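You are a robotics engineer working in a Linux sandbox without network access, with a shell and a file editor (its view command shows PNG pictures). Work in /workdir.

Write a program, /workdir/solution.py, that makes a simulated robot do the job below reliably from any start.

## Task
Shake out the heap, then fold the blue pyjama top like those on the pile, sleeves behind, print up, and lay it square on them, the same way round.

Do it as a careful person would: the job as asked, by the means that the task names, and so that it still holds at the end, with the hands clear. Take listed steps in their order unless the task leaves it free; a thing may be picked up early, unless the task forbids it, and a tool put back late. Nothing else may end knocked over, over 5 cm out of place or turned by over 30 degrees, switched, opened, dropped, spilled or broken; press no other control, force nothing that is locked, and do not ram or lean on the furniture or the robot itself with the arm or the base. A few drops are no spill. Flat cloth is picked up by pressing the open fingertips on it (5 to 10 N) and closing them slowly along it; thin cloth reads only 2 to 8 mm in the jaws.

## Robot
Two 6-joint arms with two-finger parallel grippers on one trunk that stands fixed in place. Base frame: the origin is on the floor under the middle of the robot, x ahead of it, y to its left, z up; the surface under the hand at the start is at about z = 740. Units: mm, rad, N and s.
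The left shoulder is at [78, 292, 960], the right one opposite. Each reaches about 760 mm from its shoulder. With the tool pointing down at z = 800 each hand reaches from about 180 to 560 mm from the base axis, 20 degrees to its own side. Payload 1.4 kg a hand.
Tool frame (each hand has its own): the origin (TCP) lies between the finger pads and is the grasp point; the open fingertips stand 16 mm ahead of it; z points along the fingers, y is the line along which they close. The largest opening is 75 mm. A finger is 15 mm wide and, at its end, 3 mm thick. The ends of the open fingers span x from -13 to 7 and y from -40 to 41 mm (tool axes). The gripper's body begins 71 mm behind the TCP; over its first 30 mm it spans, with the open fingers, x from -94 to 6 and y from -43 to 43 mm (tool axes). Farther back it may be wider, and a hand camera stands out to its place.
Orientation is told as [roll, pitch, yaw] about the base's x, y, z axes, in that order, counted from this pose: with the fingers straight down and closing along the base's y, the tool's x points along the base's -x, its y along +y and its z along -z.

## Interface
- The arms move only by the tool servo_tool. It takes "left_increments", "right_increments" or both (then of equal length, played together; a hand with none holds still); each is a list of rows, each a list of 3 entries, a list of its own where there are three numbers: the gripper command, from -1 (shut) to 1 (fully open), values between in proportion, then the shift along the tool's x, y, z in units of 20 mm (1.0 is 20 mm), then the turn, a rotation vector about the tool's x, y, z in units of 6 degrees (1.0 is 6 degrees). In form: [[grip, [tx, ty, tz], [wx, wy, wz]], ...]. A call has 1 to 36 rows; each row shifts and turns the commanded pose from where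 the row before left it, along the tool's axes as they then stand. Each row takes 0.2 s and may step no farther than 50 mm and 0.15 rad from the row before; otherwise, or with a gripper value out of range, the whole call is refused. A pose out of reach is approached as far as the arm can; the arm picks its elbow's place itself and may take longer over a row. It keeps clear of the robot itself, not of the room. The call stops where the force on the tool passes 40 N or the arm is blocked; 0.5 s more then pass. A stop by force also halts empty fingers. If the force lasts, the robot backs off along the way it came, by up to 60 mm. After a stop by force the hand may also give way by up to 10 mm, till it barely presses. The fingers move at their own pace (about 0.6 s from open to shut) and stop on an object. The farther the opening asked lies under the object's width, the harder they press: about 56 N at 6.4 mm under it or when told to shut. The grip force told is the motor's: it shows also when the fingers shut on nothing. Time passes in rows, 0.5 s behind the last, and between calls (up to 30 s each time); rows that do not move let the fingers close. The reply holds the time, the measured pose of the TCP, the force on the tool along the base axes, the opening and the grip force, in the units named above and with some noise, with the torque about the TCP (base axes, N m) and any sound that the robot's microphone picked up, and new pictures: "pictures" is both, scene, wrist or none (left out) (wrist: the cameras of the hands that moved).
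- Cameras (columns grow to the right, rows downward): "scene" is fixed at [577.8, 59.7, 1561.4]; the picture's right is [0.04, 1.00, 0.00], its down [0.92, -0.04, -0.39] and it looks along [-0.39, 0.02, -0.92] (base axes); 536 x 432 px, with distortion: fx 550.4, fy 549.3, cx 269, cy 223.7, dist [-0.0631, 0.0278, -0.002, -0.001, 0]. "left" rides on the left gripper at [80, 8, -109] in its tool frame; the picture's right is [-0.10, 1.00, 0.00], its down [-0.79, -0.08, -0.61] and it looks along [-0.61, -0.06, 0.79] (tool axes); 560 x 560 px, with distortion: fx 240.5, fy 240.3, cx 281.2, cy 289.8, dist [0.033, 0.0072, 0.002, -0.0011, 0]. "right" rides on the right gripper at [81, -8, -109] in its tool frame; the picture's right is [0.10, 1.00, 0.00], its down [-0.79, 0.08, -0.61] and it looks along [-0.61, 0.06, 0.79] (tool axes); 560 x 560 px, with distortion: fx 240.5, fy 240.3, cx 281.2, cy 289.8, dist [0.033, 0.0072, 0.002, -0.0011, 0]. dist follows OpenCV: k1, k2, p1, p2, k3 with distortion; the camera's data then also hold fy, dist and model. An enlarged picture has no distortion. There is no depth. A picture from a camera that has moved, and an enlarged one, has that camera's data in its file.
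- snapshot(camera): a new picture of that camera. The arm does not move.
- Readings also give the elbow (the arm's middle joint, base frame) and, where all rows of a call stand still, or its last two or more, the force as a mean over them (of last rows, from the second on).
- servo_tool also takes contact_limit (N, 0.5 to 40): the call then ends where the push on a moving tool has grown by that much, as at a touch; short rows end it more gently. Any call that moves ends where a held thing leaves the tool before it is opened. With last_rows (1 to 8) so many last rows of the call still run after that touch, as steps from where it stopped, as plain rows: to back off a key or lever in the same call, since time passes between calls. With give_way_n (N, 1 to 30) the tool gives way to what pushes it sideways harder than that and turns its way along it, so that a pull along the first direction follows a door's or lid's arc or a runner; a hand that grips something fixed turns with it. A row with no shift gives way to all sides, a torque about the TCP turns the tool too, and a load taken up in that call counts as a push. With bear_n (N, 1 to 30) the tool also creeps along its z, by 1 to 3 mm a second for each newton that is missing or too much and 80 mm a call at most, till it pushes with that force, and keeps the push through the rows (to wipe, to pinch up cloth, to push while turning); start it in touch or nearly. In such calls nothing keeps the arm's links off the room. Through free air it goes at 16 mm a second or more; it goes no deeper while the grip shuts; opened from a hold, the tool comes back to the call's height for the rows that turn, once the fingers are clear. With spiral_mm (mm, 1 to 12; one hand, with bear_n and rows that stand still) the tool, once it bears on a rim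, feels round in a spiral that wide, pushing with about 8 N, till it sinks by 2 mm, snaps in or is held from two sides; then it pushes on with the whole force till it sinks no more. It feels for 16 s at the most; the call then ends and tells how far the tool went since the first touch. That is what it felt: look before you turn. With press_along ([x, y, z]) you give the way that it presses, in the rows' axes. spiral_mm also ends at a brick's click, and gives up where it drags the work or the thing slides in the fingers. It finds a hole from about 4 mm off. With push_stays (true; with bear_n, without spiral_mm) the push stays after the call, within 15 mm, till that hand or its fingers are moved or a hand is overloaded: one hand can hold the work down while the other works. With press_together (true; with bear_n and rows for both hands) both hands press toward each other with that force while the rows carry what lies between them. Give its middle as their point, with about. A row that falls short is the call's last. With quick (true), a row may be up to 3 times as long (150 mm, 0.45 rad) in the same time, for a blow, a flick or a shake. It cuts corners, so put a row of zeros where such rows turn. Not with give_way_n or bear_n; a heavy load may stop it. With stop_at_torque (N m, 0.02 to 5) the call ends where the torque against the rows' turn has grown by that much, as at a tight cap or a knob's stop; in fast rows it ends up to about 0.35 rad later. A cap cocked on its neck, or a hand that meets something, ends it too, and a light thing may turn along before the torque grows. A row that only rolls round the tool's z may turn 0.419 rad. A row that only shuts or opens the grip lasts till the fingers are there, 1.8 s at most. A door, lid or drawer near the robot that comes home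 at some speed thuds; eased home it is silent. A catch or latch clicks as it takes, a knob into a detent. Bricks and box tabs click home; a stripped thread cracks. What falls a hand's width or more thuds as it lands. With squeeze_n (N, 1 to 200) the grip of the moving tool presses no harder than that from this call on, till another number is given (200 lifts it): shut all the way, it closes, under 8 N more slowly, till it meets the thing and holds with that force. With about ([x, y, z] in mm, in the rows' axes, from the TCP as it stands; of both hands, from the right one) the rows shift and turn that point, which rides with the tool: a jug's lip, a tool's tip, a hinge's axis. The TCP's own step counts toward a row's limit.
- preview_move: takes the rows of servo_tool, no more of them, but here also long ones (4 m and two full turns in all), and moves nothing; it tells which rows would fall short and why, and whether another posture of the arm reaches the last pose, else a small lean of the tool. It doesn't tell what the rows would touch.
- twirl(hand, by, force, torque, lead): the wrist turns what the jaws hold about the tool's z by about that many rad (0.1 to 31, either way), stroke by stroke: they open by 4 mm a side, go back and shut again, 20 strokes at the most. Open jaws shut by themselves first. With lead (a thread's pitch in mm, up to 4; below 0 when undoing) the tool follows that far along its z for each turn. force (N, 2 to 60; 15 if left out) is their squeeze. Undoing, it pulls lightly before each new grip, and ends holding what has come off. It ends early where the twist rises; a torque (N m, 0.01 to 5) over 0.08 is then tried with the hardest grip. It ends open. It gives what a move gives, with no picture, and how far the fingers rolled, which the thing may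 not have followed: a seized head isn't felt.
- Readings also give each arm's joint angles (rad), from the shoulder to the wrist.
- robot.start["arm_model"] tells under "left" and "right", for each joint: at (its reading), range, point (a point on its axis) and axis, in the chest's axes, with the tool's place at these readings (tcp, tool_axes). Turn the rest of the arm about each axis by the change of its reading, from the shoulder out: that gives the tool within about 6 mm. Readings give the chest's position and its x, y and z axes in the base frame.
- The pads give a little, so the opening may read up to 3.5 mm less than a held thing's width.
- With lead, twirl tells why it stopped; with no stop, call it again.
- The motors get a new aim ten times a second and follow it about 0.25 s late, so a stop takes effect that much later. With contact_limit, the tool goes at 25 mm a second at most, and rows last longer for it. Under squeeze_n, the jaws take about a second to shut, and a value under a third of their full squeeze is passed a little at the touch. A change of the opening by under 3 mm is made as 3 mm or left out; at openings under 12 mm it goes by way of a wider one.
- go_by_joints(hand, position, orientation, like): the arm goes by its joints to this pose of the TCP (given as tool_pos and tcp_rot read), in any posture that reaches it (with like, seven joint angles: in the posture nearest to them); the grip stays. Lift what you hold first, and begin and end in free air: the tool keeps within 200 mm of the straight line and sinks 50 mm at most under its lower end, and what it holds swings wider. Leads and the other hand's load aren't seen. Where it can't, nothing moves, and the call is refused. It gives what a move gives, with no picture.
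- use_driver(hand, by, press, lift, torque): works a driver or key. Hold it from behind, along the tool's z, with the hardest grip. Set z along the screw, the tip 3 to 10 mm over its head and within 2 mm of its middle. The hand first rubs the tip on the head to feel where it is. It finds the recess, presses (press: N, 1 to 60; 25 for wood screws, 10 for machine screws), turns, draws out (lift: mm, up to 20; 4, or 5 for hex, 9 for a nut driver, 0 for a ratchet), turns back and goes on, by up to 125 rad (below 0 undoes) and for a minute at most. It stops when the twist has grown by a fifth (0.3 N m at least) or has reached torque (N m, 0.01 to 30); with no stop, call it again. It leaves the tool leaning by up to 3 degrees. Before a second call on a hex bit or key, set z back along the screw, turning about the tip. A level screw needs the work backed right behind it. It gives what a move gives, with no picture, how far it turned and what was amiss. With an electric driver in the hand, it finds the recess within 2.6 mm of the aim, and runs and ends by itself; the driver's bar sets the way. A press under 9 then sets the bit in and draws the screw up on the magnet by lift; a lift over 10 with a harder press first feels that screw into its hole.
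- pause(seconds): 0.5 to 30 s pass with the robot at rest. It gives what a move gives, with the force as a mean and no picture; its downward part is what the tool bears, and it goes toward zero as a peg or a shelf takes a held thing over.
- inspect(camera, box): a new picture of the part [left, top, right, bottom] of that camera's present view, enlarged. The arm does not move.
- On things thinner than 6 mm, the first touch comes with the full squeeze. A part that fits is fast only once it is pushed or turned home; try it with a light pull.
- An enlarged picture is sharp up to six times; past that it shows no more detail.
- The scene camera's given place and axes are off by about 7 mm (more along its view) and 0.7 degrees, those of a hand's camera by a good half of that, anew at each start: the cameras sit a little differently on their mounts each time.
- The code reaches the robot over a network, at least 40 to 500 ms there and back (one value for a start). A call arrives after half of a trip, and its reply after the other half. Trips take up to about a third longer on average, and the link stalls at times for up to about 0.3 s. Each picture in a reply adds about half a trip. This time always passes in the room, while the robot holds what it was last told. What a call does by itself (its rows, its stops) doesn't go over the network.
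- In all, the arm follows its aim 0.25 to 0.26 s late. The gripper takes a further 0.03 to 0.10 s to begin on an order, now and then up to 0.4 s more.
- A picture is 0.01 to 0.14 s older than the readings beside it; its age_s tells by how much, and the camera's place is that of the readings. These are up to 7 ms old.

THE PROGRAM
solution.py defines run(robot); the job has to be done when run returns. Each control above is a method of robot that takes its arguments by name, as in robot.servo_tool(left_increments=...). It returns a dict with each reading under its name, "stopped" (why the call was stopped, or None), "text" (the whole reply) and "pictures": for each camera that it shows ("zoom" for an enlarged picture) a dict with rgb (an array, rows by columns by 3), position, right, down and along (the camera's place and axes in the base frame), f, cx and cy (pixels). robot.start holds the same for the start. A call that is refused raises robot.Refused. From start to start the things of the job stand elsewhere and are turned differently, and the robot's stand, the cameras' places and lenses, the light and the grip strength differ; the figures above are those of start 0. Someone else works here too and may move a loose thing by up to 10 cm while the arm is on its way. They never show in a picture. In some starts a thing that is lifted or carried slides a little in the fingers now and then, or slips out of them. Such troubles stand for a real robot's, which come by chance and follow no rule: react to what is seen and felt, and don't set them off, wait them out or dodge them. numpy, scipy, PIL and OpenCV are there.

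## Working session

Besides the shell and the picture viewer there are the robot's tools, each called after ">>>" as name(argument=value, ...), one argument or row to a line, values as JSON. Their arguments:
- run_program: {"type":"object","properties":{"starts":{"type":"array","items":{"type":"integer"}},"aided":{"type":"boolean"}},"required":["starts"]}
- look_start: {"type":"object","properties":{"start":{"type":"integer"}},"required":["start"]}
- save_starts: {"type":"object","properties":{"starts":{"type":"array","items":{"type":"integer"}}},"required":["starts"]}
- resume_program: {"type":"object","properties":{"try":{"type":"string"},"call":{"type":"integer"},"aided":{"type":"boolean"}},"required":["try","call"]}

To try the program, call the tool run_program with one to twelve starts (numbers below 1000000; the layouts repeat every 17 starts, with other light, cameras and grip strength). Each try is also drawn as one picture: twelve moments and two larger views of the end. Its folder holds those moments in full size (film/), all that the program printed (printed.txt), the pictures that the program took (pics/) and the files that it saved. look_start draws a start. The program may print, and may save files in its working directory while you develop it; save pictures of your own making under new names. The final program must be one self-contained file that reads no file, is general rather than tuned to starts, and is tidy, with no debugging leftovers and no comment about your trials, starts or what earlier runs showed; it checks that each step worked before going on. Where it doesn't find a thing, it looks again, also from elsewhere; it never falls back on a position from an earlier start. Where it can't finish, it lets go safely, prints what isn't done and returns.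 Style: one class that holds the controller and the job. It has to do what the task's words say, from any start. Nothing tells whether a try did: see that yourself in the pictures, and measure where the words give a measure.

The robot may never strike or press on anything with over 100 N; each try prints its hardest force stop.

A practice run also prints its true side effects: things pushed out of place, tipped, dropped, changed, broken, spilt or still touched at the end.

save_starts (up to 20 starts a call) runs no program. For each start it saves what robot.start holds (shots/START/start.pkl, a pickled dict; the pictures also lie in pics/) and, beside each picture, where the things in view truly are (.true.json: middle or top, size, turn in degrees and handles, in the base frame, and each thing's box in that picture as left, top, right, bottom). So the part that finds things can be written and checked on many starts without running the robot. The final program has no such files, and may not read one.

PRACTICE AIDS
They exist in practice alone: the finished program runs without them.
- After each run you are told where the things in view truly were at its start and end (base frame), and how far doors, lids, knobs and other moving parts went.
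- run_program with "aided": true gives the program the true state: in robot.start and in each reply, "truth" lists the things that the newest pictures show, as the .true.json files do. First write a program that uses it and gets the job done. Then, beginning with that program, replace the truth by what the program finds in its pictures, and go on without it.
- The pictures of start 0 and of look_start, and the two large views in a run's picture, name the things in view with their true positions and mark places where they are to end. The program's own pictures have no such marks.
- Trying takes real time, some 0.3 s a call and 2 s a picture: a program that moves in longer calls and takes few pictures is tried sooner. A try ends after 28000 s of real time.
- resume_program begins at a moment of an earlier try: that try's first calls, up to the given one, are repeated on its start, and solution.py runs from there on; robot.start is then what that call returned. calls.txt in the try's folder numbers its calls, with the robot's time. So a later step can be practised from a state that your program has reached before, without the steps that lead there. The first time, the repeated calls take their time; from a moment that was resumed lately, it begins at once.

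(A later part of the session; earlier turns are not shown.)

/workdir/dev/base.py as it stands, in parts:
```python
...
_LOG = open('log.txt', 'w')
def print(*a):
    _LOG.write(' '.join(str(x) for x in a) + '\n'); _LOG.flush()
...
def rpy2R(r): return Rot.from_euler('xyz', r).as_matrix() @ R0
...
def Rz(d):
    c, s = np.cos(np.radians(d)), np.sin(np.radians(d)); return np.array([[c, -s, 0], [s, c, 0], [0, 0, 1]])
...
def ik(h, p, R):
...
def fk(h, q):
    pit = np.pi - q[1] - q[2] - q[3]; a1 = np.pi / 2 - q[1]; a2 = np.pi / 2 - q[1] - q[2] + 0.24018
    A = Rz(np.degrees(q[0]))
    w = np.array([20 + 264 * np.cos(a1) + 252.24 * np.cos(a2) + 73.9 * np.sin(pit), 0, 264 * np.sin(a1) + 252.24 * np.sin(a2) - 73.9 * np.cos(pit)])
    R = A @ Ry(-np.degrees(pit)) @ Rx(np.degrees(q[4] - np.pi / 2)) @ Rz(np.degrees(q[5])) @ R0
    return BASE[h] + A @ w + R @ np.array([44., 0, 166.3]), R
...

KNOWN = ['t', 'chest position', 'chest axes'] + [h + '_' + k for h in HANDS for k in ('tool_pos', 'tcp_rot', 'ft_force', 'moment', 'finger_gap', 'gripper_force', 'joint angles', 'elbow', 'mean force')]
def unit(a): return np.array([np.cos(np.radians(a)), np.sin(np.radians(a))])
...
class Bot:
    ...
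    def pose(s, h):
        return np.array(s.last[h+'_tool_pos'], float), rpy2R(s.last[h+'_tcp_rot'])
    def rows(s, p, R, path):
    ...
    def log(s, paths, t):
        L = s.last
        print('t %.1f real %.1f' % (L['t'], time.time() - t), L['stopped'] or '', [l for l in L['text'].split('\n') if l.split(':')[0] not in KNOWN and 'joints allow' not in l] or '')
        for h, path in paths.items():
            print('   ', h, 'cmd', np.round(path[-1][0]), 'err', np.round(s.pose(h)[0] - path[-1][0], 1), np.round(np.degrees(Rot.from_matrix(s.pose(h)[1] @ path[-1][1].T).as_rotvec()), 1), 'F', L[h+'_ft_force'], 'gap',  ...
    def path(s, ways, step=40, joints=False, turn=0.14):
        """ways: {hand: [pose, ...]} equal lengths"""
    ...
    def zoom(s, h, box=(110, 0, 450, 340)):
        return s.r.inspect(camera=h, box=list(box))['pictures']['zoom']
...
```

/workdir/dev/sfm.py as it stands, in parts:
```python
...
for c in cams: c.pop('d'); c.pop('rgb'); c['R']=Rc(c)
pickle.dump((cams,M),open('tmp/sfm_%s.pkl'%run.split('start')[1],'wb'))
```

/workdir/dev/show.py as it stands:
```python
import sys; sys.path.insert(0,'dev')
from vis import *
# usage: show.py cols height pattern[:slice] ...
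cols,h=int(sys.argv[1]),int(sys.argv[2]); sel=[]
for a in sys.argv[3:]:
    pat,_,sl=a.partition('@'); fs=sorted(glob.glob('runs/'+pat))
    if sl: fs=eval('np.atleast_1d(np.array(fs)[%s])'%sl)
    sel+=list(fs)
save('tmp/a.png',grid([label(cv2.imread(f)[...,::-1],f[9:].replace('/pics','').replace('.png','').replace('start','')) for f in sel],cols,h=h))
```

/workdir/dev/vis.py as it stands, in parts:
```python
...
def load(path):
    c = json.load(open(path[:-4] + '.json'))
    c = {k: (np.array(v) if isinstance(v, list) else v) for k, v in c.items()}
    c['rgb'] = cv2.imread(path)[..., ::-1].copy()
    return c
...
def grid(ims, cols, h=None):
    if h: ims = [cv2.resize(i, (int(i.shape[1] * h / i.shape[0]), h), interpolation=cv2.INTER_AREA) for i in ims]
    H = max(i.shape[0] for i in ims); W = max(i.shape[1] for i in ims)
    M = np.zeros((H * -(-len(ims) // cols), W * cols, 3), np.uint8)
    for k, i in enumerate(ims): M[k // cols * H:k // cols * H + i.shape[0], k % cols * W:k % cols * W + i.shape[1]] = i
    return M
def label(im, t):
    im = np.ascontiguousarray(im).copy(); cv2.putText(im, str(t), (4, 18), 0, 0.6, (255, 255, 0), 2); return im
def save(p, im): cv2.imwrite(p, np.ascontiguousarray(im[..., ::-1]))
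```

```bash
cd /workdir; ls runs/009_start8 runs/009_start8/pics | head -80; cat runs/009_start8/log.txt | tail -60; python3 dev/show.py 3 430 '009_start8/pics/*scene.png'
```

```text
runs/009_start8:
calls.txt
film
film.png
log.txt
pics
printed.txt
read00.pkl
read01.pkl
read02.pkl
read03.pkl
read04.pkl
read05.pkl
read06.pkl
read07.pkl
read08.pkl
read09.pkl
read10.pkl
read11.pkl
read12.pkl
read13.pkl
read14.pkl
read15.pkl
solution.py

runs/009_start8/pics:
000_left.json
000_left.png
000_right.json
000_right.png
000_scene.json
000_scene.png
001_left.json
001_left.png
001_right.json
001_right.png
002_left.json
002_left.png
002_right.json
002_right.png
004_left.json
004_left.png
004_right.json
004_right.png
005_left.json
005_left.png
005_right.json
005_right.png
007_left.json
007_left.png
007_right.json
007_right.png
008_left.json
008_left.png
008_right.json
008_right.png
010_left.json
010_left.png
010_right.json
010_right.png
011_left.json
011_left.png
011_right.json
011_right.png
013_left.json
013_left.png
013_right.json
013_right.png
014_left.json
014_left.png
014_right.json
014_right.png
016_left.json
016_left.png
016_right.json
016_right.png
017_left.json
017_left.png
017_right.json
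017_right.png
t 94.2 real 2.4 stopped in row 12 (left hand): the arm was blocked (arm near the other arm); the commanded pose is now the measured one ['left hand out of reach, approached as far as the arm can: row 12 (row 12: the arm would meet the other arm; short by 26.0 mm and 0.017 rad)', 'right hand out of reach, approached as far as the arm can: row 12 (row 12: the arm would meet the other arm; short by 33.0 mm and 0.035 rad)', 'stops so far: 1', 'stopped in row 12 (left hand): the arm was blocked (arm near the other arm); the commanded pose is now the measured one']
    left cmd [573. 103. 761.] err [-66.1  15.7 102.1] [-1.1 -1.7 -2.6] F [4.1, -1.7, 0.1] gap 39.5
    right cmd [358. 169. 759.] err [-52.6 -47.3  89.2] [0.1 1.5 4.9] F [0.7, 2.7, -2.1] gap 40.2
t 96.0 real 1.3  ['stops so far: 1']
    left cmd [507. 119. 850.] err [ 0.4 -0.3  7.4] [-0.1 -0.3  0.1] F [3.1, -1.5, -0.3] gap 0.0
    right cmd [305. 122. 836.] err [ 1.4  1.8 10.4] [ 0.6 -0.2 -0.1] F [0.4, 2.7, -0.3] gap 0.0
t 97.1 real 1.0  ['left hand out of reach, approached as far as the arm can: row 2 (row 2: the arm would meet the other arm; short by 18.0 mm and 0.0 rad)', 'the right forearm leant on something, up to 5 N', 'stops so far: 1']
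    left cmd [550.   1. 771.] err [ -7.1 106.5  63.2] [ 0.1  4.4 -1.8] F [-5.8, 2.1, 0.1] gap 0.0
    right cmd [337.  25. 770.] err [  2.8 126.6  52.8] [ -5.3 -35.9   1.5] F [-4.0, -8.9, -0.4] gap 0.0
   T open 0.78 c [430.0, -29.0, 747.0] top 779.0 own [[614, 92, 741], [599, -206, 749], [278, -230, 746], [409, 106, 752]] neck [240.0, 20.0, 748.0]
t 98.2 real 1.4  ['stops so far: 1']
    left cmd [543. 107. 834.] err [ 0.3 -0.5  0.1] [-0.1 -0.1  0.2] F [-0.6, 0.9, 1.2] gap 24.8
    right cmd [340. 152. 823.] err [-0.4 -0.5 -1.1] [-0.4  0.3  0.1] F [-3.6, -6.5, -0.1] gap 24.8
t 98.9 real 0.8  ['right hand out of reach, approached as far as the arm can: row 1 (row 1: the arm would meet the other arm; short by 34.0 mm and 0.0 rad)', 'stops so far: 1']
    left cmd [514. 116. 908.] err [ 15.3  -3.8 -50.9] [0.3 1.2 0.2] F [8.5, -2.0, 0.0] gap 24.8
    right cmd [293. 158. 887.] err [ 43.9  -9.6 -65.7] [-1.1  0.6 -0.2] F [-2.3, -6.7, -1.0] gap 24.8
t 102.4 real 4.1  ['stops so far: 1']
    left cmd [ 241.  215. 1110.] err [-1.7 -3.6  7.8] [-0.2 -1.2  1. ] F [0.9, -0.5, 3.2] gap 24.8
    right cmd [ 241. -215. 1110.] err [ 4.5 -0.  -3.6] [ 0.7 -0.5 -0.3] F [1.2, 2.6, 3.7] gap 24.8
   T open 0.78 c [430.0, -29.0, 747.0] top 779.0 own [[614, 92, 741], [599, -206, 749], [278, -230, 746], [409, 106, 752]] neck [240.0, 20.0, 748.0]
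t 105.4 real 2.7  ['left hand out of reach, approached as far as the arm can: row 11 (row 11: the arm would meet the other arm; short by 7.0 mm and 0.0 rad)', 'right hand out of reach, approached as far as the arm can: row 11 (row 11: the arm would meet the other arm; short by 27.0 mm and 0.052 rad)', 'stops so far: 1']
    left cmd [ 294. -165.  761.] err [-12.5   8.4  83.5] [-0.4 -1.8 -0.2] F [-4.5, 11.1, -0.9] gap 39.9
    right cmd [ 516. -191.  760.] err [-19.6   3.5  86.3] [ 1.4 -3.2  2.9] F [-6.6, -2.2, -0.1] gap 39.9
t 107.5 real 1.7  ['stops so far: 1']
    right cmd [ 497. -188.  834.] err [-0.3 -2.   1.9] [-0.3  0.9 -0.2] F [-5.5, -0.9, -0.7] gap 0.0
    left cmd [ 281. -157.  832.] err [-0.7 -1.   1.3] [ 0.2  0.3 -0. ] F [-1.5, 2.0, 0.4] gap 0.0
t 108.3 real 1.0  ['right hand out of reach, approached as far as the arm can: row 1 (row 1: the arm would meet the other arm; short by 3.0 mm and 0.0 rad)', 'stops so far: 1']
    left cmd [327. -24. 770.] err [ -45.8 -131.4   36.9] [ -1.6 -11.   -0.2] F [-6.3, 10.1, -1.1] gap 0.0
    right cmd [535. -88. 771.] err [ -28.7 -100.4   41.7] [ 3.3 10.6  1.8] F [-10.9, -2.3, 0.2] gap 0.0
   T open 0.78 c [430.0, -29.0, 747.0] top 779.0 own [[614, 92, 741], [599, -206, 749], [278, -230, 746], [409, 106, 752]] neck [240.0, 20.0, 748.0]
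t 110.2 real 1.5  ['stops so far: 1']
    left cmd [ 281. -155.  807.] err [0.3 0.  0.2] [-0.1  0.   0. ] F [-2.6, 5.0, 0.8] gap 24.8
    right cmd [ 506. -188.  812.] err [0.8 1.6 0.4] [ 0.2 -0.4  0.2] F [-0.1, -0.8, 0.8] gap 24.8
t 111.0 real 0.7 stopped in row 2 (left hand): the arm was blocked (arm near the other arm); the commanded pose is now the measured one ['left hand out of reach, approached as far as the arm can: row 1 (row 1: the arm would meet the other arm; short by 30.0 mm and 0.0 rad)', 'right hand out of reach, approached as far as the arm can: row 1 (row 1: the arm would meet the other arm; short by 28.0 mm and 0.0 rad)', 'stops so far: 2', 'stopped in row 2 (left hand): the arm was blocked (arm near the other arm); the commanded pose is now the measured one']
    left cmd [ 266. -153.  885.] err [ 15.6  -2.6 -77. ] [-0.  -0.1 -0. ] F [1.3, -2.9, 0.5] gap 24.8
    right cmd [ 504. -190.  892.] err [  3.    3.2 -78. ] [ 0.2 -0.4  0.1] F [2.9, 0.5, -0.1] gap 24.8
t 114.7 real 4.2  ['stops so far: 2']
    left cmd [ 241.  215. 1110.] err [1.6 0.1 1.4] [ 0.2 -0.7  0.3] F [0.2, -2.4, 3.4] gap 24.8
    right cmd [ 241. -215. 1110.] err [2.7 2.  0. ] [ 0.9 -0.6 -0.7] F [2.5, 0.6, 3.4] gap 24.8
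   T open 0.78 c [430.0, -29.0, 747.0] top 779.0 own [[614, 92, 741], [599, -206, 749], [278, -230, 746], [409, 106, 752]] neck [240.0, 20.0, 748.0]
t 118.0 real 4.0  ['stops so far: 2']
    left cmd [579.  12. 760.] err [ 6.1 -9.4 15.3] [-1.6 -2.2 -0.3] F [-13.2, 5.8, 2.8] gap 35.0
    right cmd [ 557. -110.  761.] err [-5.6  4.3  3.3] [0.4 0.2 0.3] F [-11.3, -4.3, 0.3] gap 35.0
t 124.3 real 31.9  ['stops so far: 2']
    right cmd [ 557. -110.  748.] err [ 3.8  9.3 13.6] [ 1.8 -1.5  0.5] F [-6.5, -2.2, 2.8] gap 2.8
    left cmd [579.  12. 748.] err [  8.8 -11.3  22. ] [-2.1 -2.5 -0.3] F [-1.1, -0.3, 4.1] gap 5.9
t 126.1 real 11.1  ['right hand out of reach, approached as far as the arm can: row 6 (row 6: the arm would meet the other arm; short by 21.0 mm and 0.017 rad)', 'stops so far: 2']
    left cmd [310.  69. 770.] err [162.3 -45.8  75.8] [-4.1 -8.7 -0.1] F [10.8, -8.9, -0.8] gap 5.9
    right cmd [285. -53. 770.] err [182.9 -31.3  73. ] [ 1.2 -1.9 -0.1] F [6.6, 3.4, -0.5] gap 2.8
   T open 0.54 c [403.0, -24.0, 763.0] top 837.0 own [[487, 29, 750], [521, -132, 742], [297, -238, 747], [409, 106, 752]] neck [245.0, 11.0, 744.0]
t 128.1 real 8.0  ["right hand out of reach, approached as far as the arm can: row 1 (row 1: the arm can't take that pose from this posture; short by 0.0 mm and 0.052 rad)", 'stops so far: 2']
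    left cmd [473.  23. 846.] err [-3.8  6.6  0.1] [1.4 1.1 0.2] F [4.5, -3.5, -0.6] gap 24.8
    right cmd [468. -84. 843.] err [-2.1  5.7  0.6] [1.9 0.6 0. ] F [1.7, 1.2, 0.4] gap 24.8
t 129.1 real 2.2  ['stops so far: 2']
    left cmd [458.  33. 925.] err [13.8 -5.  26.8] [-3.1 -5.6 -0. ] F [-11.5, 7.9, -5.2] gap 24.8
    right cmd [464. -83. 923.] err [-0.6 -7.5  3.8] [-0.  -0.1  0. ] F [-8.2, -2.8, -2.6] gap 24.8
t 131.7 real 3.2  ['stops so far: 2']
    left cmd [ 241.  215. 1110.] err [-3.8  2.1 13.7] [ 1.  -0.8  0.8] F [0.1, -2.2, 3.7] gap 24.8
    right cmd [ 241. -215. 1110.] err [ -2.  -10.3   8.2] [-0.7  0.5 -0.3] F [0.6, 0.0, 1.1] gap 24.8
   T open 0.55 c [403.0, -24.0, 752.0] top 799.0 own [[496, 28, 742], [517, -132, 742], [297, -238, 747], [409, 106, 752]] neck [245.0, 11.0, 744.0]
```

View /workdir/tmp/a.png

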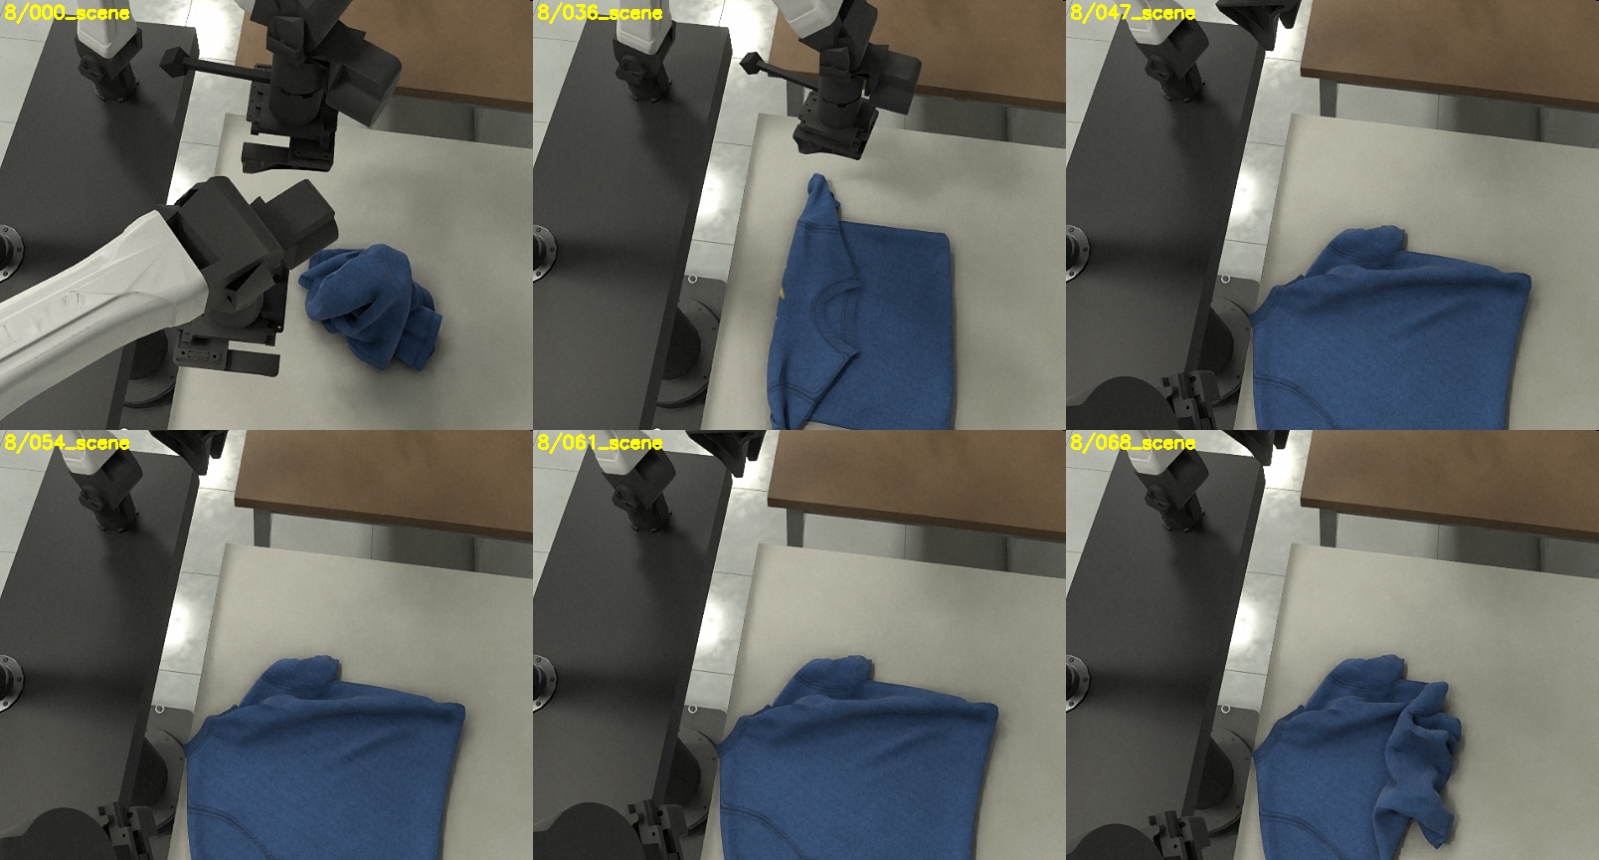

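View /workdir/start0/pics/000_scene.png

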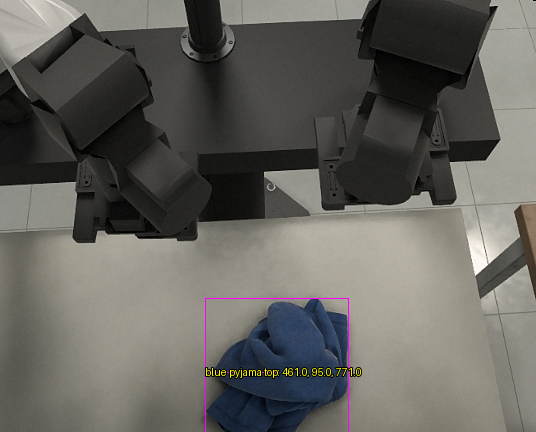

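```bash
cd /workdir; cat > dev/fitcal.py <<'EOF'
import sys; sys.path.insert(0,'dev')
import numpy as np, pickle
from scipy.spatial.transform import Rotation as Rot
from scipy.optimize import least_squares
import os
os.chdir('tmp'); exec(open('../dev/base.py').read().replace('def print','def _print')); os.chdir('..')
np.set_printoptions(precision=2,suppress=True,linewidth=180)
cams,M=pickle.load(open('tmp/sfm_%s.pkl'%sys.argv[1],'rb'))
I=np.concatenate([[m[0]]*len(m[2]) for m in M]); J=np.concatenate([[m[1]]*len(m[2]) for m in M])
X=np.concatenate([m[2] for m in M]); Y=np.concatenate([m[3] for m in M])
X=np.c_[X,np.ones(len(X))]; Y=np.c_[Y,np.ones(len(Y))]
for c in cams:
    h=c['h']; c['p']=np.array(c['read'][h+'_tool_pos']); c['T']=rpy2R(c['read'][h+'_tcp_rot']); c['q']=ik(h,c['p'],c['T'])
    c['cp']=c['T'].T@(c['position']-c['p']); c['cR']=c['T'].T@c['R']
def res(P,R):
    u=np.einsum('nij,nj->ni',R[I],X); v=np.einsum('nij,nj->ni',R[J],Y); t=P[J]-P[I]
    a=np.cross(t,v); b=np.cross(t,u)
    e=(u*a).sum(1); a=np.einsum('nji,nj->ni',R[I],a)[:,:2]; b=np.einsum('nji,nj->ni',R[J],b)[:,:2]
    return 240*e/np.sqrt((a*a).sum(1)+(b*b).sum(1))
def tri(P,R):
    u=np.einsum('nij,nj->ni',R[I],X); v=np.einsum('nij,nj->ni',R[J],Y); t=P[J]-P[I]; n=np.cross(u,v)
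    s=(np.cross(t,v)*n).sum(1)/(n*n).sum(1); return P[I]+u*s[:,None]
E=lambda r: Rot.from_rotvec(np.radians(r)).as_matrix()
def modelA(x):
    P=[];R=[]
    for c in cams:
        y=x[:6] if c['h']=='left' else x[6:]
        T=c['T']@E(y[:3]); P.append(c['p']+T@(c['cp']+y[3:])); R.append(T@c['cR'])
    return np.array(P),np.array(R)
def modelB(x):
    P=[];R=[]
    for c in cams:
        y=x[:12] if c['h']=='left' else x[12:]
        p,T=fk(c['h'],c['q']+np.radians(y[6:])); T=T@E(y[:3]); P.append(p+T@(c['cp']+y[3:6])); R.append(T@c['cR'])
    return np.array(P),np.array(R)
def modelF(x):
    P=[];R=[]
    for c,y in zip(cams,x.reshape(-1,6)):
        T=E(y[:3])@c['T']; P.append(c['p']+y[3:]+T@c['cp']); R.append(T@c['cR'])
    return np.array(P),np.array(R)
for name,m,sig in (('A',modelA,[4,4,4,5,5,5]*2),('B',modelB,[3,3,3,5,5,5,2,2,2,2,2,2]*2),('F',modelF,[4,4,4,5,5,5]*32)):
    sig=np.array(sig,float); x=np.zeros(len(sig))
    for sc in (10,3,0.7):
        def f(x):
            r=res(*m(x)); return np.r_[np.sign(r)*np.sqrt(sc*sc*np.log1p((r/sc)**2)),x/sig*0.7]
        x=least_squares(f,x,max_nfev=12).x
    r=np.abs(res(*m(x))); W=tri(*m(x)); z=W[:,2]
    print(name,'median',np.median(r),'p80',np.percentile(r,80),'z pct',np.percentile(z,[10,25,50,75,90]))
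    if name!='F': print(x.reshape(2,-1))
    else:
        n=np.bincount(np.r_[I,J],minlength=32)
        for k,(c,y) in enumerate(zip(cams,x.reshape(-1,6))):
            A=Rz(-np.degrees(c['q'][0]))
            print(c['h'][0],'%4d'%n[k],'q',np.degrees(c['q']).round(),'rot(arm)',A@y[:3],'rot(tool)',c['T'].T@y[:3],'dp',A@y[3:])
EOF
time python3 dev/fitcal.py 8
```

```text
A median 1.3052662331138445 p80 3.436423450290452 z pct [ 757.2   790.96  998.94 1046.69 1083.79]
[[  0.81   1.07  -2.89   8.28   3.47 -15.54]
 [  0.14   0.59  -0.29   3.69   0.52 -20.72]]
B median 0.4797066537505136 p80 1.7395510285377598 z pct [ 759.05  774.8   962.9  1010.58 1040.37]
[[ 0.31 -0.89 -0.7  -2.27  2.47 -0.81 -6.6   0.29 -0.18  3.89 -1.08  0.  ]
 [-0.05 -0.36 -0.32  5.99 -1.08 -9.23  2.64  0.53  0.07  2.07 -0.93  0.28]]
F median 0.3043346528353213 p80 1.1492313825487557 z pct [ 761.64  780.17  963.45 1025.84 1069.3 ]
l   50 q [-12.  12. 108.  12.  90.   0.] rot(arm) [-3.01  5.64  1.13] rot(tool) [ 1.15  5.66 -2.98] dp [ 5.37 -0.01 21.37]
l  147 q [ -0.  -7. 117.  30.  92. -24.] rot(arm) [-2.68  2.81  0.99] rot(tool) [ 2.47  2.08 -2.37] dp [  1.92 -12.73  -4.81]
l  275 q [  3. -29. 129.  31.  91.  -0.] rot(arm) [-4.01  2.9  -0.44] rot(tool) [ 2.97  2.92 -2.7 ] dp [ 3.96  1.51 -7.77]
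l  295 q [ -7. -29. 118.  52.  88.  12.] rot(arm) [-4.14  2.9  -0.02] rot(tool) [ 2.58  3.43 -2.67] dp [-0.45  9.26  0.15]
l  217 q [ -1.   7. 108.  25.  90.   0.] rot(arm) [-4.28  3.91 -1.03] rot(tool) [ 3.95  3.92 -1.94] dp [10.53  7.21  3.27]
l  255 q [-15. -34. 118.  60.  84.  37.] rot(arm) [-3.84  2.73  0.54] rot(tool) [ 0.77  3.6  -2.99] dp [-4.3   5.34  5.21]
l   78 q [-0.  7. 92. 80. 90.  0.] rot(arm) [-4.13  2.85  0.71] rot(tool) [ 4.09  2.88 -0.79] dp [3.88 5.18 7.13]
l   52 q [ 4. -4. 88. 66. 87. 38.] rot(arm) [-4.34  0.89  0.08] rot(tool) [ 2.46  2.9  -2.27] dp [-10.03  -4.78 -12.53]
l   44 q [-28. -33. 135.  40.  89.   0.] rot(arm) [-3.    2.71  0.95] rot(tool) [ 1.8   2.68 -2.61] dp [-0.91 -0.55  2.8 ]
l  109 q [-26. -10. 118.  58.  91. -21.] rot(arm) [-1.73  2.55  2.74] rot(tool) [ 1.85  2.05 -3.06] dp [ -0.95 -11.14   7.46]
l  263 q [ 4.  5. 75. 66. 90. -1.] rot(arm) [-4.52  1.91  0.33] rot(tool) [ 3.53  1.9  -2.85] dp [ -2.07   1.76 -16.85]
l   91 q [ -1.  -8.  93.  68.  93. -42.] rot(arm) [-5.45  1.11 -1.03] rot(tool) [ 4.77 -2.69 -1.44] dp [  0.63   9.68 -10.88]
l  199 q [  2.  -2. 101.  69.  90.  -1.] rot(arm) [-3.92  3.28  0.36] rot(tool) [ 3.78  3.24 -1.21] dp [2.53 3.38 4.43]
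l   95 q [  2.   2.  87.  72.  91. -14.] rot(arm) [-4.08  0.94  1.33] rot(tool) [ 3.53  0.13 -2.6 ] dp [ -5.08  -6.44 -10.85]
l  268 q [  3. -15. 131.  20.  90.  -0.] rot(arm) [-3.88  5.24 -0.02] rot(tool) [ 2.81  5.25 -2.67] dp [ 0.45 -2.87 15.14]
l   20 q [ -0.  -4. 115.  31.  94. -60.] rot(arm) [-5.31  1.3  -1.48] rot(tool) [ 3.79 -3.68 -2.04] dp [-1.91  0.59 -1.76]
r  127 q [-26.  20.  78.  56.  90.   0.] rot(arm) [-0.68 -0.84 -0.32] rot(tool) [ 0.75 -0.84 -0.02] dp [-5.22  2.06 -2.97]
r  185 q [-27.  -4. 104.  70.  90. -28.] rot(arm) [0.34 0.78 0.41] rot(tool) [-0.    0.88 -0.34] dp [-1.17  3.67  8.27]
r   12 q [ 6. 21. 79. 71. 91. -0.] rot(arm) [-6.11  7.31 -0.79] rot(tool) [ 6.19  7.28 -0.05] dp [0.29 0.76 3.05]
r   57 q [ 14. -23. 115.  67.  94. -50.] rot(arm) [-1.02 -0.32  0.33] rot(tool) [ 0.32 -0.81 -0.7 ] dp [-1.25  4.21 -0.55]
r   12 q [-61.  10.  77.  50.  90.  -1.] rot(arm) [-0.34  7.75  2.2 ] rot(tool) [-1.19  7.77 -1.79] dp [-1.19  2.78  2.18]
r  144 q [-29. -28. 120.  49.  82.  55.] rot(arm) [ 1.66 -0.02 -0.05] rot(tool) [-0.82 -0.96  1.08] dp [  4.9   -8.34 -15.17]
r  148 q [-26. -12. 100.  73.  90.   1.] rot(arm) [ 0.46 -0.05 -0.1 ] rot(tool) [-0.4  -0.06  0.25] dp [-4.24 -2.45  0.6 ]
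r   95 q [-40. -13. 134.  10.  95. -31.] rot(arm) [ 0.79  2.79 -0.29] rot(tool) [1.16 2.48 1.01] dp [-3.24  6.7   5.5 ]
r   81 q [-56. -11. 113.  44.  91.  -0.] rot(arm) [1.29 2.56 1.25] rot(tool) [-1.75  2.58 -0.3 ] dp [ 3.89  3.57 -4.61]
r  200 q [-32.  -1.  82.  60.  87.  36.] rot(arm) [ 1.01  1.06 -0.36] rot(tool) [-1.11  0.57  0.86] dp [-3.14 -6.49 -0.23]
r   92 q [-61.  19.  84.  69.  89.   0.] rot(arm) [1.48 1.48 1.31] rot(tool) [-1.66  1.47 -1.1 ] dp [ 1.52  8.17 -3.93]
r  166 q [ 23. -18. 130.  27.  95. -46.] rot(arm) [-0.41  3.07  1.81] rot(tool) [ 1.7   2.86 -1.34] dp [-0.18 -9.18 20.47]
r  115 q [-29.  23.  65.  56.  91.  -0.] rot(arm) [0.85 0.57 0.1 ] rot(tool) [-0.74  0.57  0.42] dp [-2.53 -3.56 -0.17]
r  120 q [-27. -46. 134.  44.  97. -23.] rot(arm) [ 0.84  0.54 -0.1 ] rot(tool) [-0.28  0.61  0.75] dp [ 0.45 -6.62 -6.46]
r   48 q [-38.  17.  94.  27.  90.  -1.] rot(arm) [1.73 1.84 0.24] rot(tool) [-1.43  1.85  0.99] dp [-1.14 -1.11 -0.13]
r  208 q [-28.  13.  82.  79.  90. -34.] rot(arm) [-0.57 -0.76  0.11] rot(tool) [ 0.04 -0.94 -0.16] dp [ 1.55  1.64 -7.35]
real	0m15.544s
user	0m23.502s
sys	0m0.224s
```

```bash
cd /workdir; python3 dev/show.py 4 400 '009_start8/pics/*left.png@1:5' '009_start8/pics/*right.png@1:5'
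```

```text
(no output)
```

View /workdir/tmp/a.png

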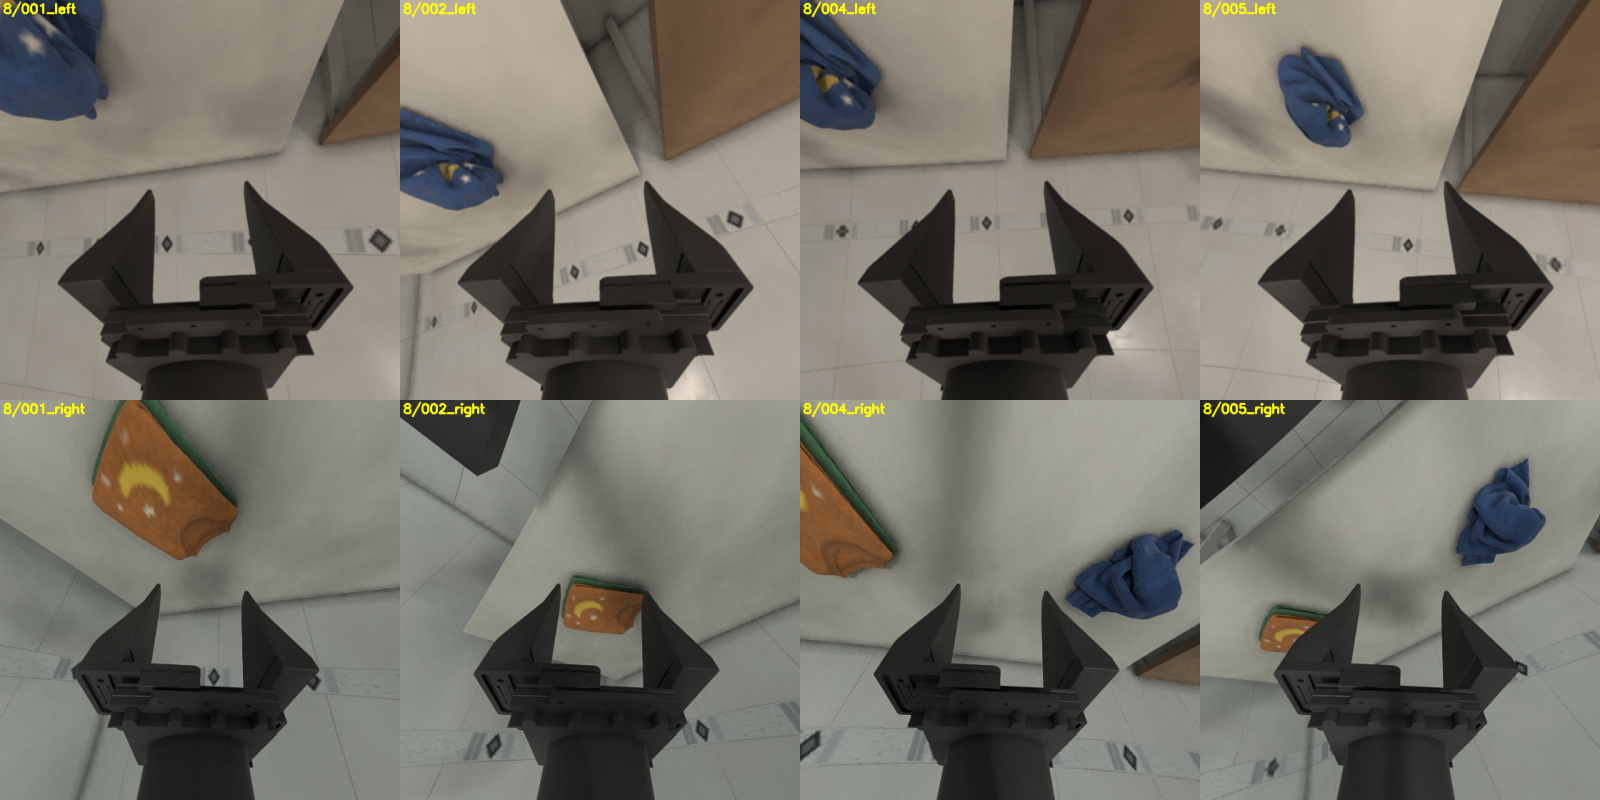

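```bash
cd /workdir; ls runs/*/pics/*zoom.png | head -30; python3 - <<'EOF'
import sys; sys.path.insert(0,'dev')
from vis import *
fs=['runs/009_start8/pics/004_right.png','runs/009_start8/pics/005_right.png','runs/009_start8/pics/000_scene.png']+sorted(glob.glob('runs/*/pics/*zoom.png'))[:9:3]
ims=[]
for f in fs:
    g=cv2.imread(f,0).astype(np.float32); d=cv2.GaussianBlur(g,(0,0),1)-cv2.GaussianBlur(g,(0,0),10)
    ims.append(label(np.repeat(np.clip(128+25*d,0,255).astype(np.uint8)[...,None],3,2),f[5:]))
save('tmp/a.png',grid(ims,3,h=520))
EOF
```

```text
runs/003_start0/pics/003_zoom.png
runs/003_start0/pics/004_zoom.png
runs/005_start4/pics/002_zoom.png
runs/005_start4/pics/003_zoom.png
runs/005_start4/pics/006_zoom.png
runs/006_start0/pics/016_zoom.png
runs/006_start0/pics/017_zoom.png
runs/006_start10/pics/016_zoom.png
runs/006_start10/pics/017_zoom.png
runs/006_start13/pics/016_zoom.png
runs/006_start13/pics/017_zoom.png
runs/006_start5/pics/016_zoom.png
runs/006_start5/pics/017_zoom.png
```

View /workdir/tmp/a.png

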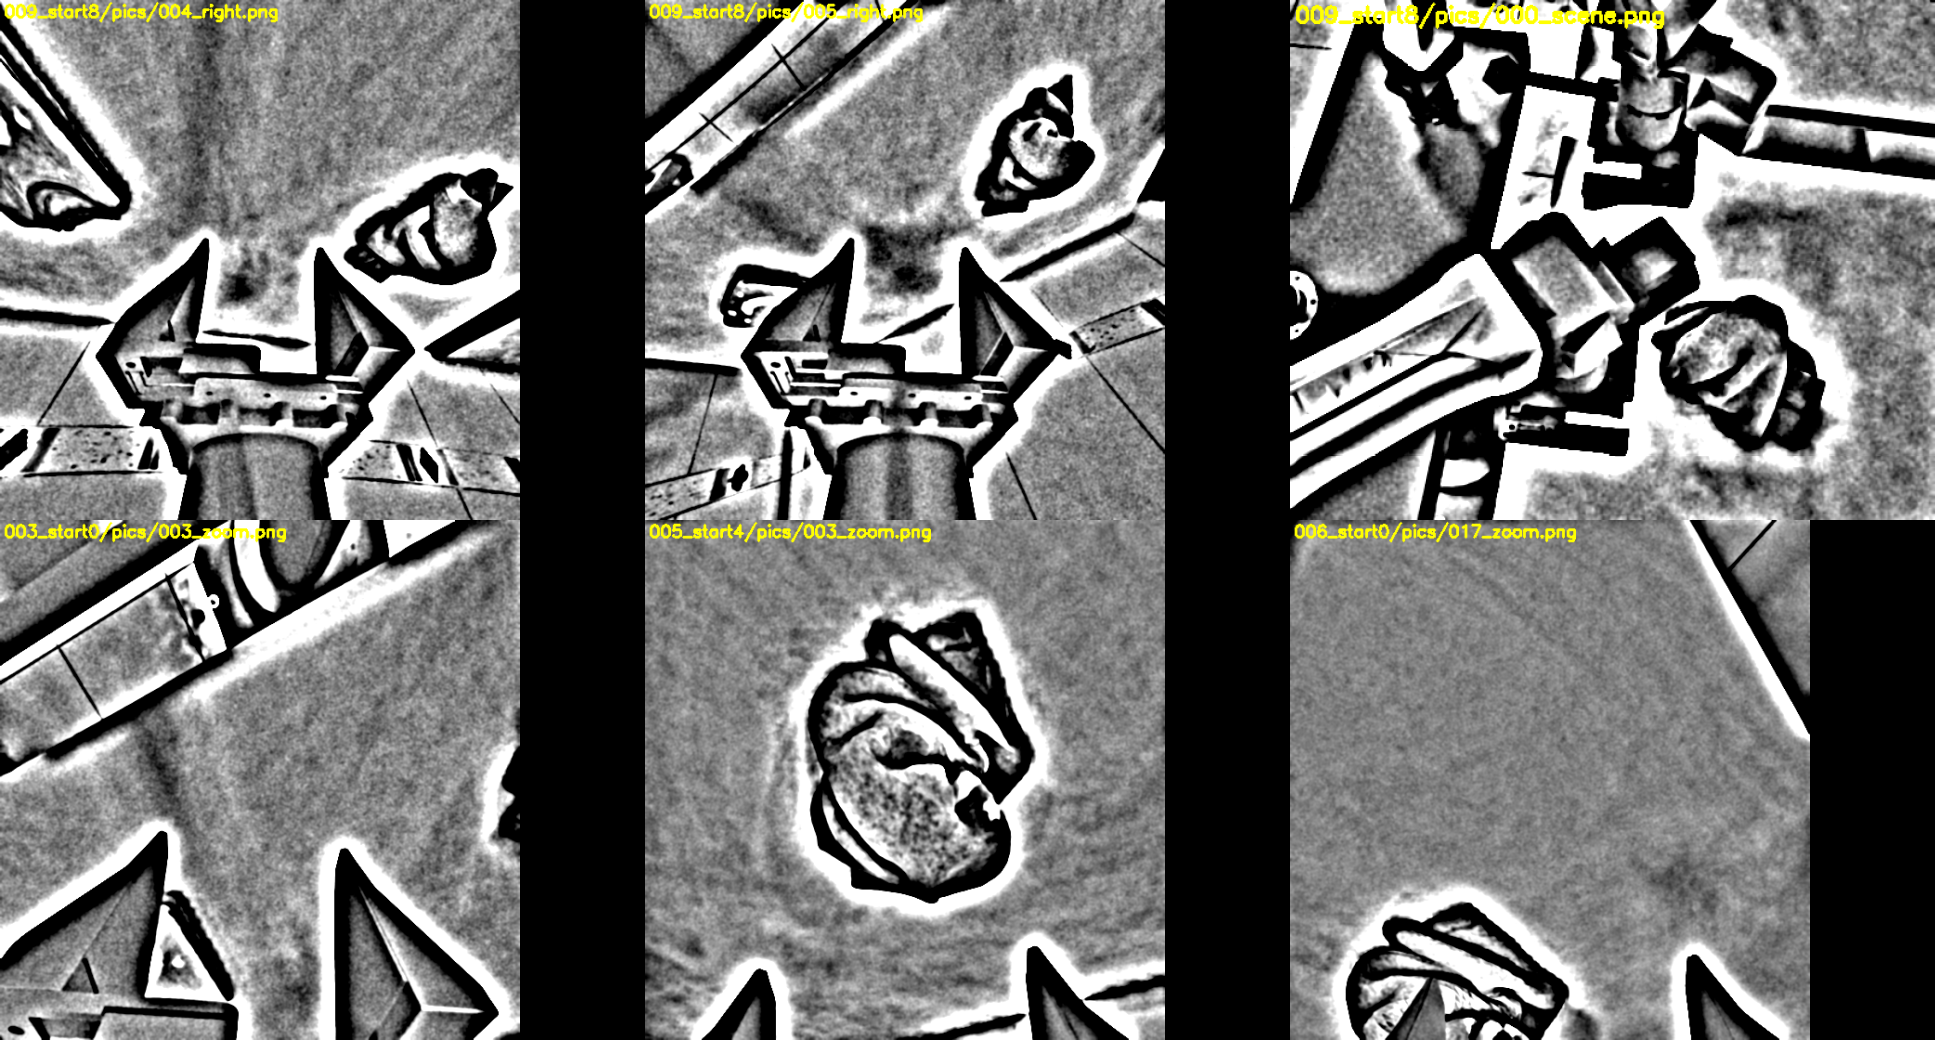

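```bash
cd /workdir; cat > dev/manh.py <<'EOF'
import sys; sys.path.insert(0,'dev')
from vis import *
import pickle, time
from scipy.spatial.transform import Rotation as Rot
np.set_printoptions(precision=2,suppress=True,linewidth=180)
def rays(c, uv):
    K=np.array([[c['f'],0,c['cx']],[0,c.get('fy',c['f']),c['cy']],[0,0,1]])
    x=cv2.undistortPoints(uv.reshape(-1,1,2).astype(float),K,c.get('dist',np.zeros(5))).reshape(-1,2)
    x=np.c_[x,np.ones(len(x))]; return x/np.linalg.norm(x,axis=1)[:,None]
def Rc(c):
    u,_,vt=np.linalg.svd(np.array([c['right'],c['down'],c['along']]).T); return u@vt
def segments(c):
    rgb=cv2.GaussianBlur(c['rgb'].astype(np.float32),(0,0),0.8); g=np.log(rgb.mean(-1)+10)
    d=np.clip(128+900*(g-cv2.GaussianBlur(g,(0,0),6)),0,255).astype(np.uint8)
    d=np.clip((g-np.log(60))*190,0,255).astype(np.uint8) if 0 else d
    s=cv2.createLineSegmentDetector(0,0.8,0.6,3.0).detect(d)[0].reshape(-1,2,2)
    return s
def segments2(c):
    rgb=cv2.GaussianBlur(c['rgb'].astype(np.float32),(0,0),0.8); g=rgb.mean(-1)
    d=np.clip((g-50)*255/(np.percentile(g,99)-50),0,255).astype(np.uint8)
    s=cv2.createLineSegmentDetector(0,0.8,0.6,0.6).detect(d)[0].reshape(-1,2,2)
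    L=np.linalg.norm(s[:,0]-s[:,1],axis=1); s=s[L>18]
    bad=(rgb.max(-1)<55)|(rgb[...,2]>1.25*rgb[...,0])
    bad=cv2.dilate(bad.astype(np.uint8),np.ones((9,9)))
    p=(s[:,0,None]+(s[:,1]-s[:,0])[:,None]*np.linspace(0,1,7)[:,None]).round().astype(int)
    h,w=g.shape
    return s[bad[p[...,1].clip(0,h-1),p[...,0].clip(0,w-1)].mean(1)<0.5]
def manhattan(c,s,R,yaws):
    a,b=rays(c,s[:,0]),rays(c,s[:,1]); n=np.cross(a,b); n/=np.linalg.norm(n,axis=1)[:,None]
    L=np.linalg.norm(s[:,0]-s[:,1],axis=1); sig=0.002+0.35/L
    def score(Q,k):   # Q (m,3,3) camera->room
        e=np.abs(np.einsum('mij,nj->mni',Q,n)).min(-1)
        return (np.sqrt(L)*np.exp(-0.5*(e/np.hypot(sig,k))**2)).sum(1)
    t=np.radians(np.arange(-7.5,7.6,1.5)); G=Rot.from_rotvec(np.stack(np.meshgrid(t,t,[0]),-1).reshape(-1,3)).as_matrix()
    Z=Rot.from_euler('z',-np.asarray(yaws)[:,None],degrees=True).as_matrix()
    Q=(Z[:,None]@G[None]@R).reshape(-1,3,3); S=score(Q,0.012); best=None
    for q in Q[np.argsort(-S)[:8]]:
        for k in (0.02,0.012,0.008,0.004,0.002,0,0,0):
            m=n@q.T; ax=np.abs(m).argmin(1); e=m[np.arange(len(m)),ax]; sg=np.hypot(sig,k)
            w=1/sg**2/(1+(e/sg/2)**2)**2; Jc=np.cross(m,np.eye(3)[ax]); H=Jc.T@(Jc*w[:,None])+np.eye(3)/0.07**2
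            q=Rot.from_rotvec(-np.linalg.solve(H,Jc.T@(w*e))).as_matrix()@q
        sc=score(q[None],0.002)[0]
        if best is None or sc>best[0]: best=(sc,q,H,ax,np.abs(e)<2.5*sig)
    return best
if __name__=='__main__':
    run=sys.argv[1]; ims=[]; out=[]
    for h in ('left','right'):
        for k,f in enumerate(sorted(glob.glob(f'{run}/pics/*_{h}.png'))[1:17]):
            c=load(f); t0=time.time(); s=segments2(c); R=Rc(c)
            sc,q,H,ax,ok=manhattan(c,s,R,np.arange(-45,45,1.5))
            D=Rot.from_matrix(R@q.T); e=D.as_euler('xyz',degrees=True)
            rd=pickle.load(open(f'{run}/read{k:02d}.pkl','rb')); J=np.degrees(rd[h+'_joint angles'])
            print(h[0],k,len(s),ok.sum(),'sc %4d'%sc,'room->read xyz',e,'sd',np.degrees(np.sqrt(np.diag(np.linalg.inv(H)))),'%.2fs'%(time.time()-t0))
            im=c['rgb'].copy()
            for x,a,o in zip(s,ax,ok): cv2.line(im,tuple(x[0].astype(int)),tuple(x[1].astype(int)),[(255,0,0),(0,255,0),(0,0,255)][a] if o else (255,255,0),2)
            ims.append(label(im,h[0]+str(k))); out.append((h,q,H))
    pickle.dump(out,open('tmp/manh_%s.pkl'%run.split('start')[1],'wb'))
    save('tmp/a.png',grid(ims[:8]+ims[16:24],4,h=400))
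EOF
python3 dev/manh.py runs/009_start8
```

```text
l 0 125 60 sc  296 room->read xyz [ 0.63 -3.43  0.37] sd [0.09 0.15 0.16] 0.42s
l 1 123 61 sc  312 room->read xyz [ 1.64 -3.2   0.06] sd [0.09 0.17 0.13] 0.18s
l 2 132 73 sc  382 room->read xyz [ 1.72 -3.27  0.31] sd [0.08 0.15 0.12] 0.24s
l 3 121 62 sc  344 room->read xyz [ 0.91 -3.22 -0.29] sd [0.08 0.17 0.12] 0.17s
l 4 113 55 sc  311 room->read xyz [ 1.71 -3.25  0.09] sd [0.09 0.16 0.13] 0.17s
l 5 143 66 sc  346 room->read xyz [ 0.37 -3.28 -0.31] sd [0.09 0.21 0.14] 0.22s
l 6 117 50 sc  271 room->read xyz [ 1.84 -1.84 -0.79] sd [0.12 0.18 0.1 ] 0.22s
l 7 101 54 sc  258 room->read xyz [ 1.66 -3.22 -0.37] sd [0.11 0.28 0.15] 0.17s
l 8 157 75 sc  371 room->read xyz [-0.17 -3.54 -0.07] sd [0.1  0.13 0.11] 0.24s
l 9 139 64 sc  287 room->read xyz [ 0.27 -3.7  -0.61] sd [0.12 0.13 0.13] 0.19s
l 10 109 56 sc  315 room->read xyz [ 1.79 -3.17  0.05] sd [0.09 0.16 0.13] 0.16s
l 11 111 48 sc  246 room->read xyz [ 1.91 -3.08 -0.43] sd [0.11 0.23 0.12] 0.16s
l 12 116 52 sc  294 room->read xyz [ 1.69 -2.9  -0.8 ] sd [0.11 0.12 0.11] 0.16s
l 13 96 37 sc  223 room->read xyz [ 1.87 -2.55 -0.88] sd [0.1  0.26 0.11] 0.17s
l 14 130 60 sc  321 room->read xyz [ 1.81 -3.22  0.26] sd [0.08 0.15 0.14] 0.17s
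l 15 99 50 sc  279 room->read xyz [ 1.8  -3.2  -0.16] sd [0.09 0.18 0.11] 0.15s
r 0 121 48 sc  278 room->read xyz [-0.35 -1.57 -1.33] sd [0.1  0.13 0.26] 0.18s
r 1 128 69 sc  343 room->read xyz [-0.28 -1.69 -1.25] sd [0.12 0.11 0.12] 0.19s
r 2 120 43 sc  225 room->read xyz [ 0.74 -1.98 -0.2 ] sd [0.11 0.23 0.35] 0.18s
r 3 156 68 sc  352 room->read xyz [ 1.56 -0.63 -0.58] sd [0.11 0.14 0.11] 0.22s
r 4 112 64 sc  296 room->read xyz [-1.83 -1.08 -0.98] sd [0.12 0.12 0.18] 0.17s
r 5 139 59 sc  320 room->read xyz [-0.67 -2.06 -0.42] sd [0.1  0.16 0.14] 0.21s
r 6 145 61 sc  320 room->read xyz [-0.31 -1.59 -0.83] sd [0.1  0.13 0.12] 0.22s
r 7 109 50 sc  270 room->read xyz [-0.62 -1.61 -0.44] sd [0.1  0.12 0.23] 0.23s
r 8 114 53 sc  308 room->read xyz [-1.77 -1.24 -0.79] sd [0.11 0.09 0.2 ] 0.30s
r 9 160 73 sc  375 room->read xyz [-0.74 -1.72 -0.68] sd [0.08 0.13 0.17] 0.50s
r 10 158 80 sc  427 room->read xyz [-1.57 -0.97 -1.35] sd [0.12 0.1  0.09] 0.38s
r 11 118 49 sc  282 room->read xyz [ 2.06 -1.32  0.1 ] sd [0.08 0.17 0.29] 0.32s
r 12 143 57 sc  297 room->read xyz [-0.63 -1.94 -0.49] sd [0.1  0.11 0.23] 0.37s
r 13 119 65 sc  335 room->read xyz [-0.09 -1.79 -0.27] sd [0.08 0.12 0.16] 0.32s
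r 14 129 43 sc  228 room->read xyz [-0.92 -1.74 -0.77] sd [0.11 0.13 0.25] 0.31s
r 15 122 65 sc  346 room->read xyz [-0.64 -1.44 -0.88] sd [0.12 0.12 0.11] 0.32s
```

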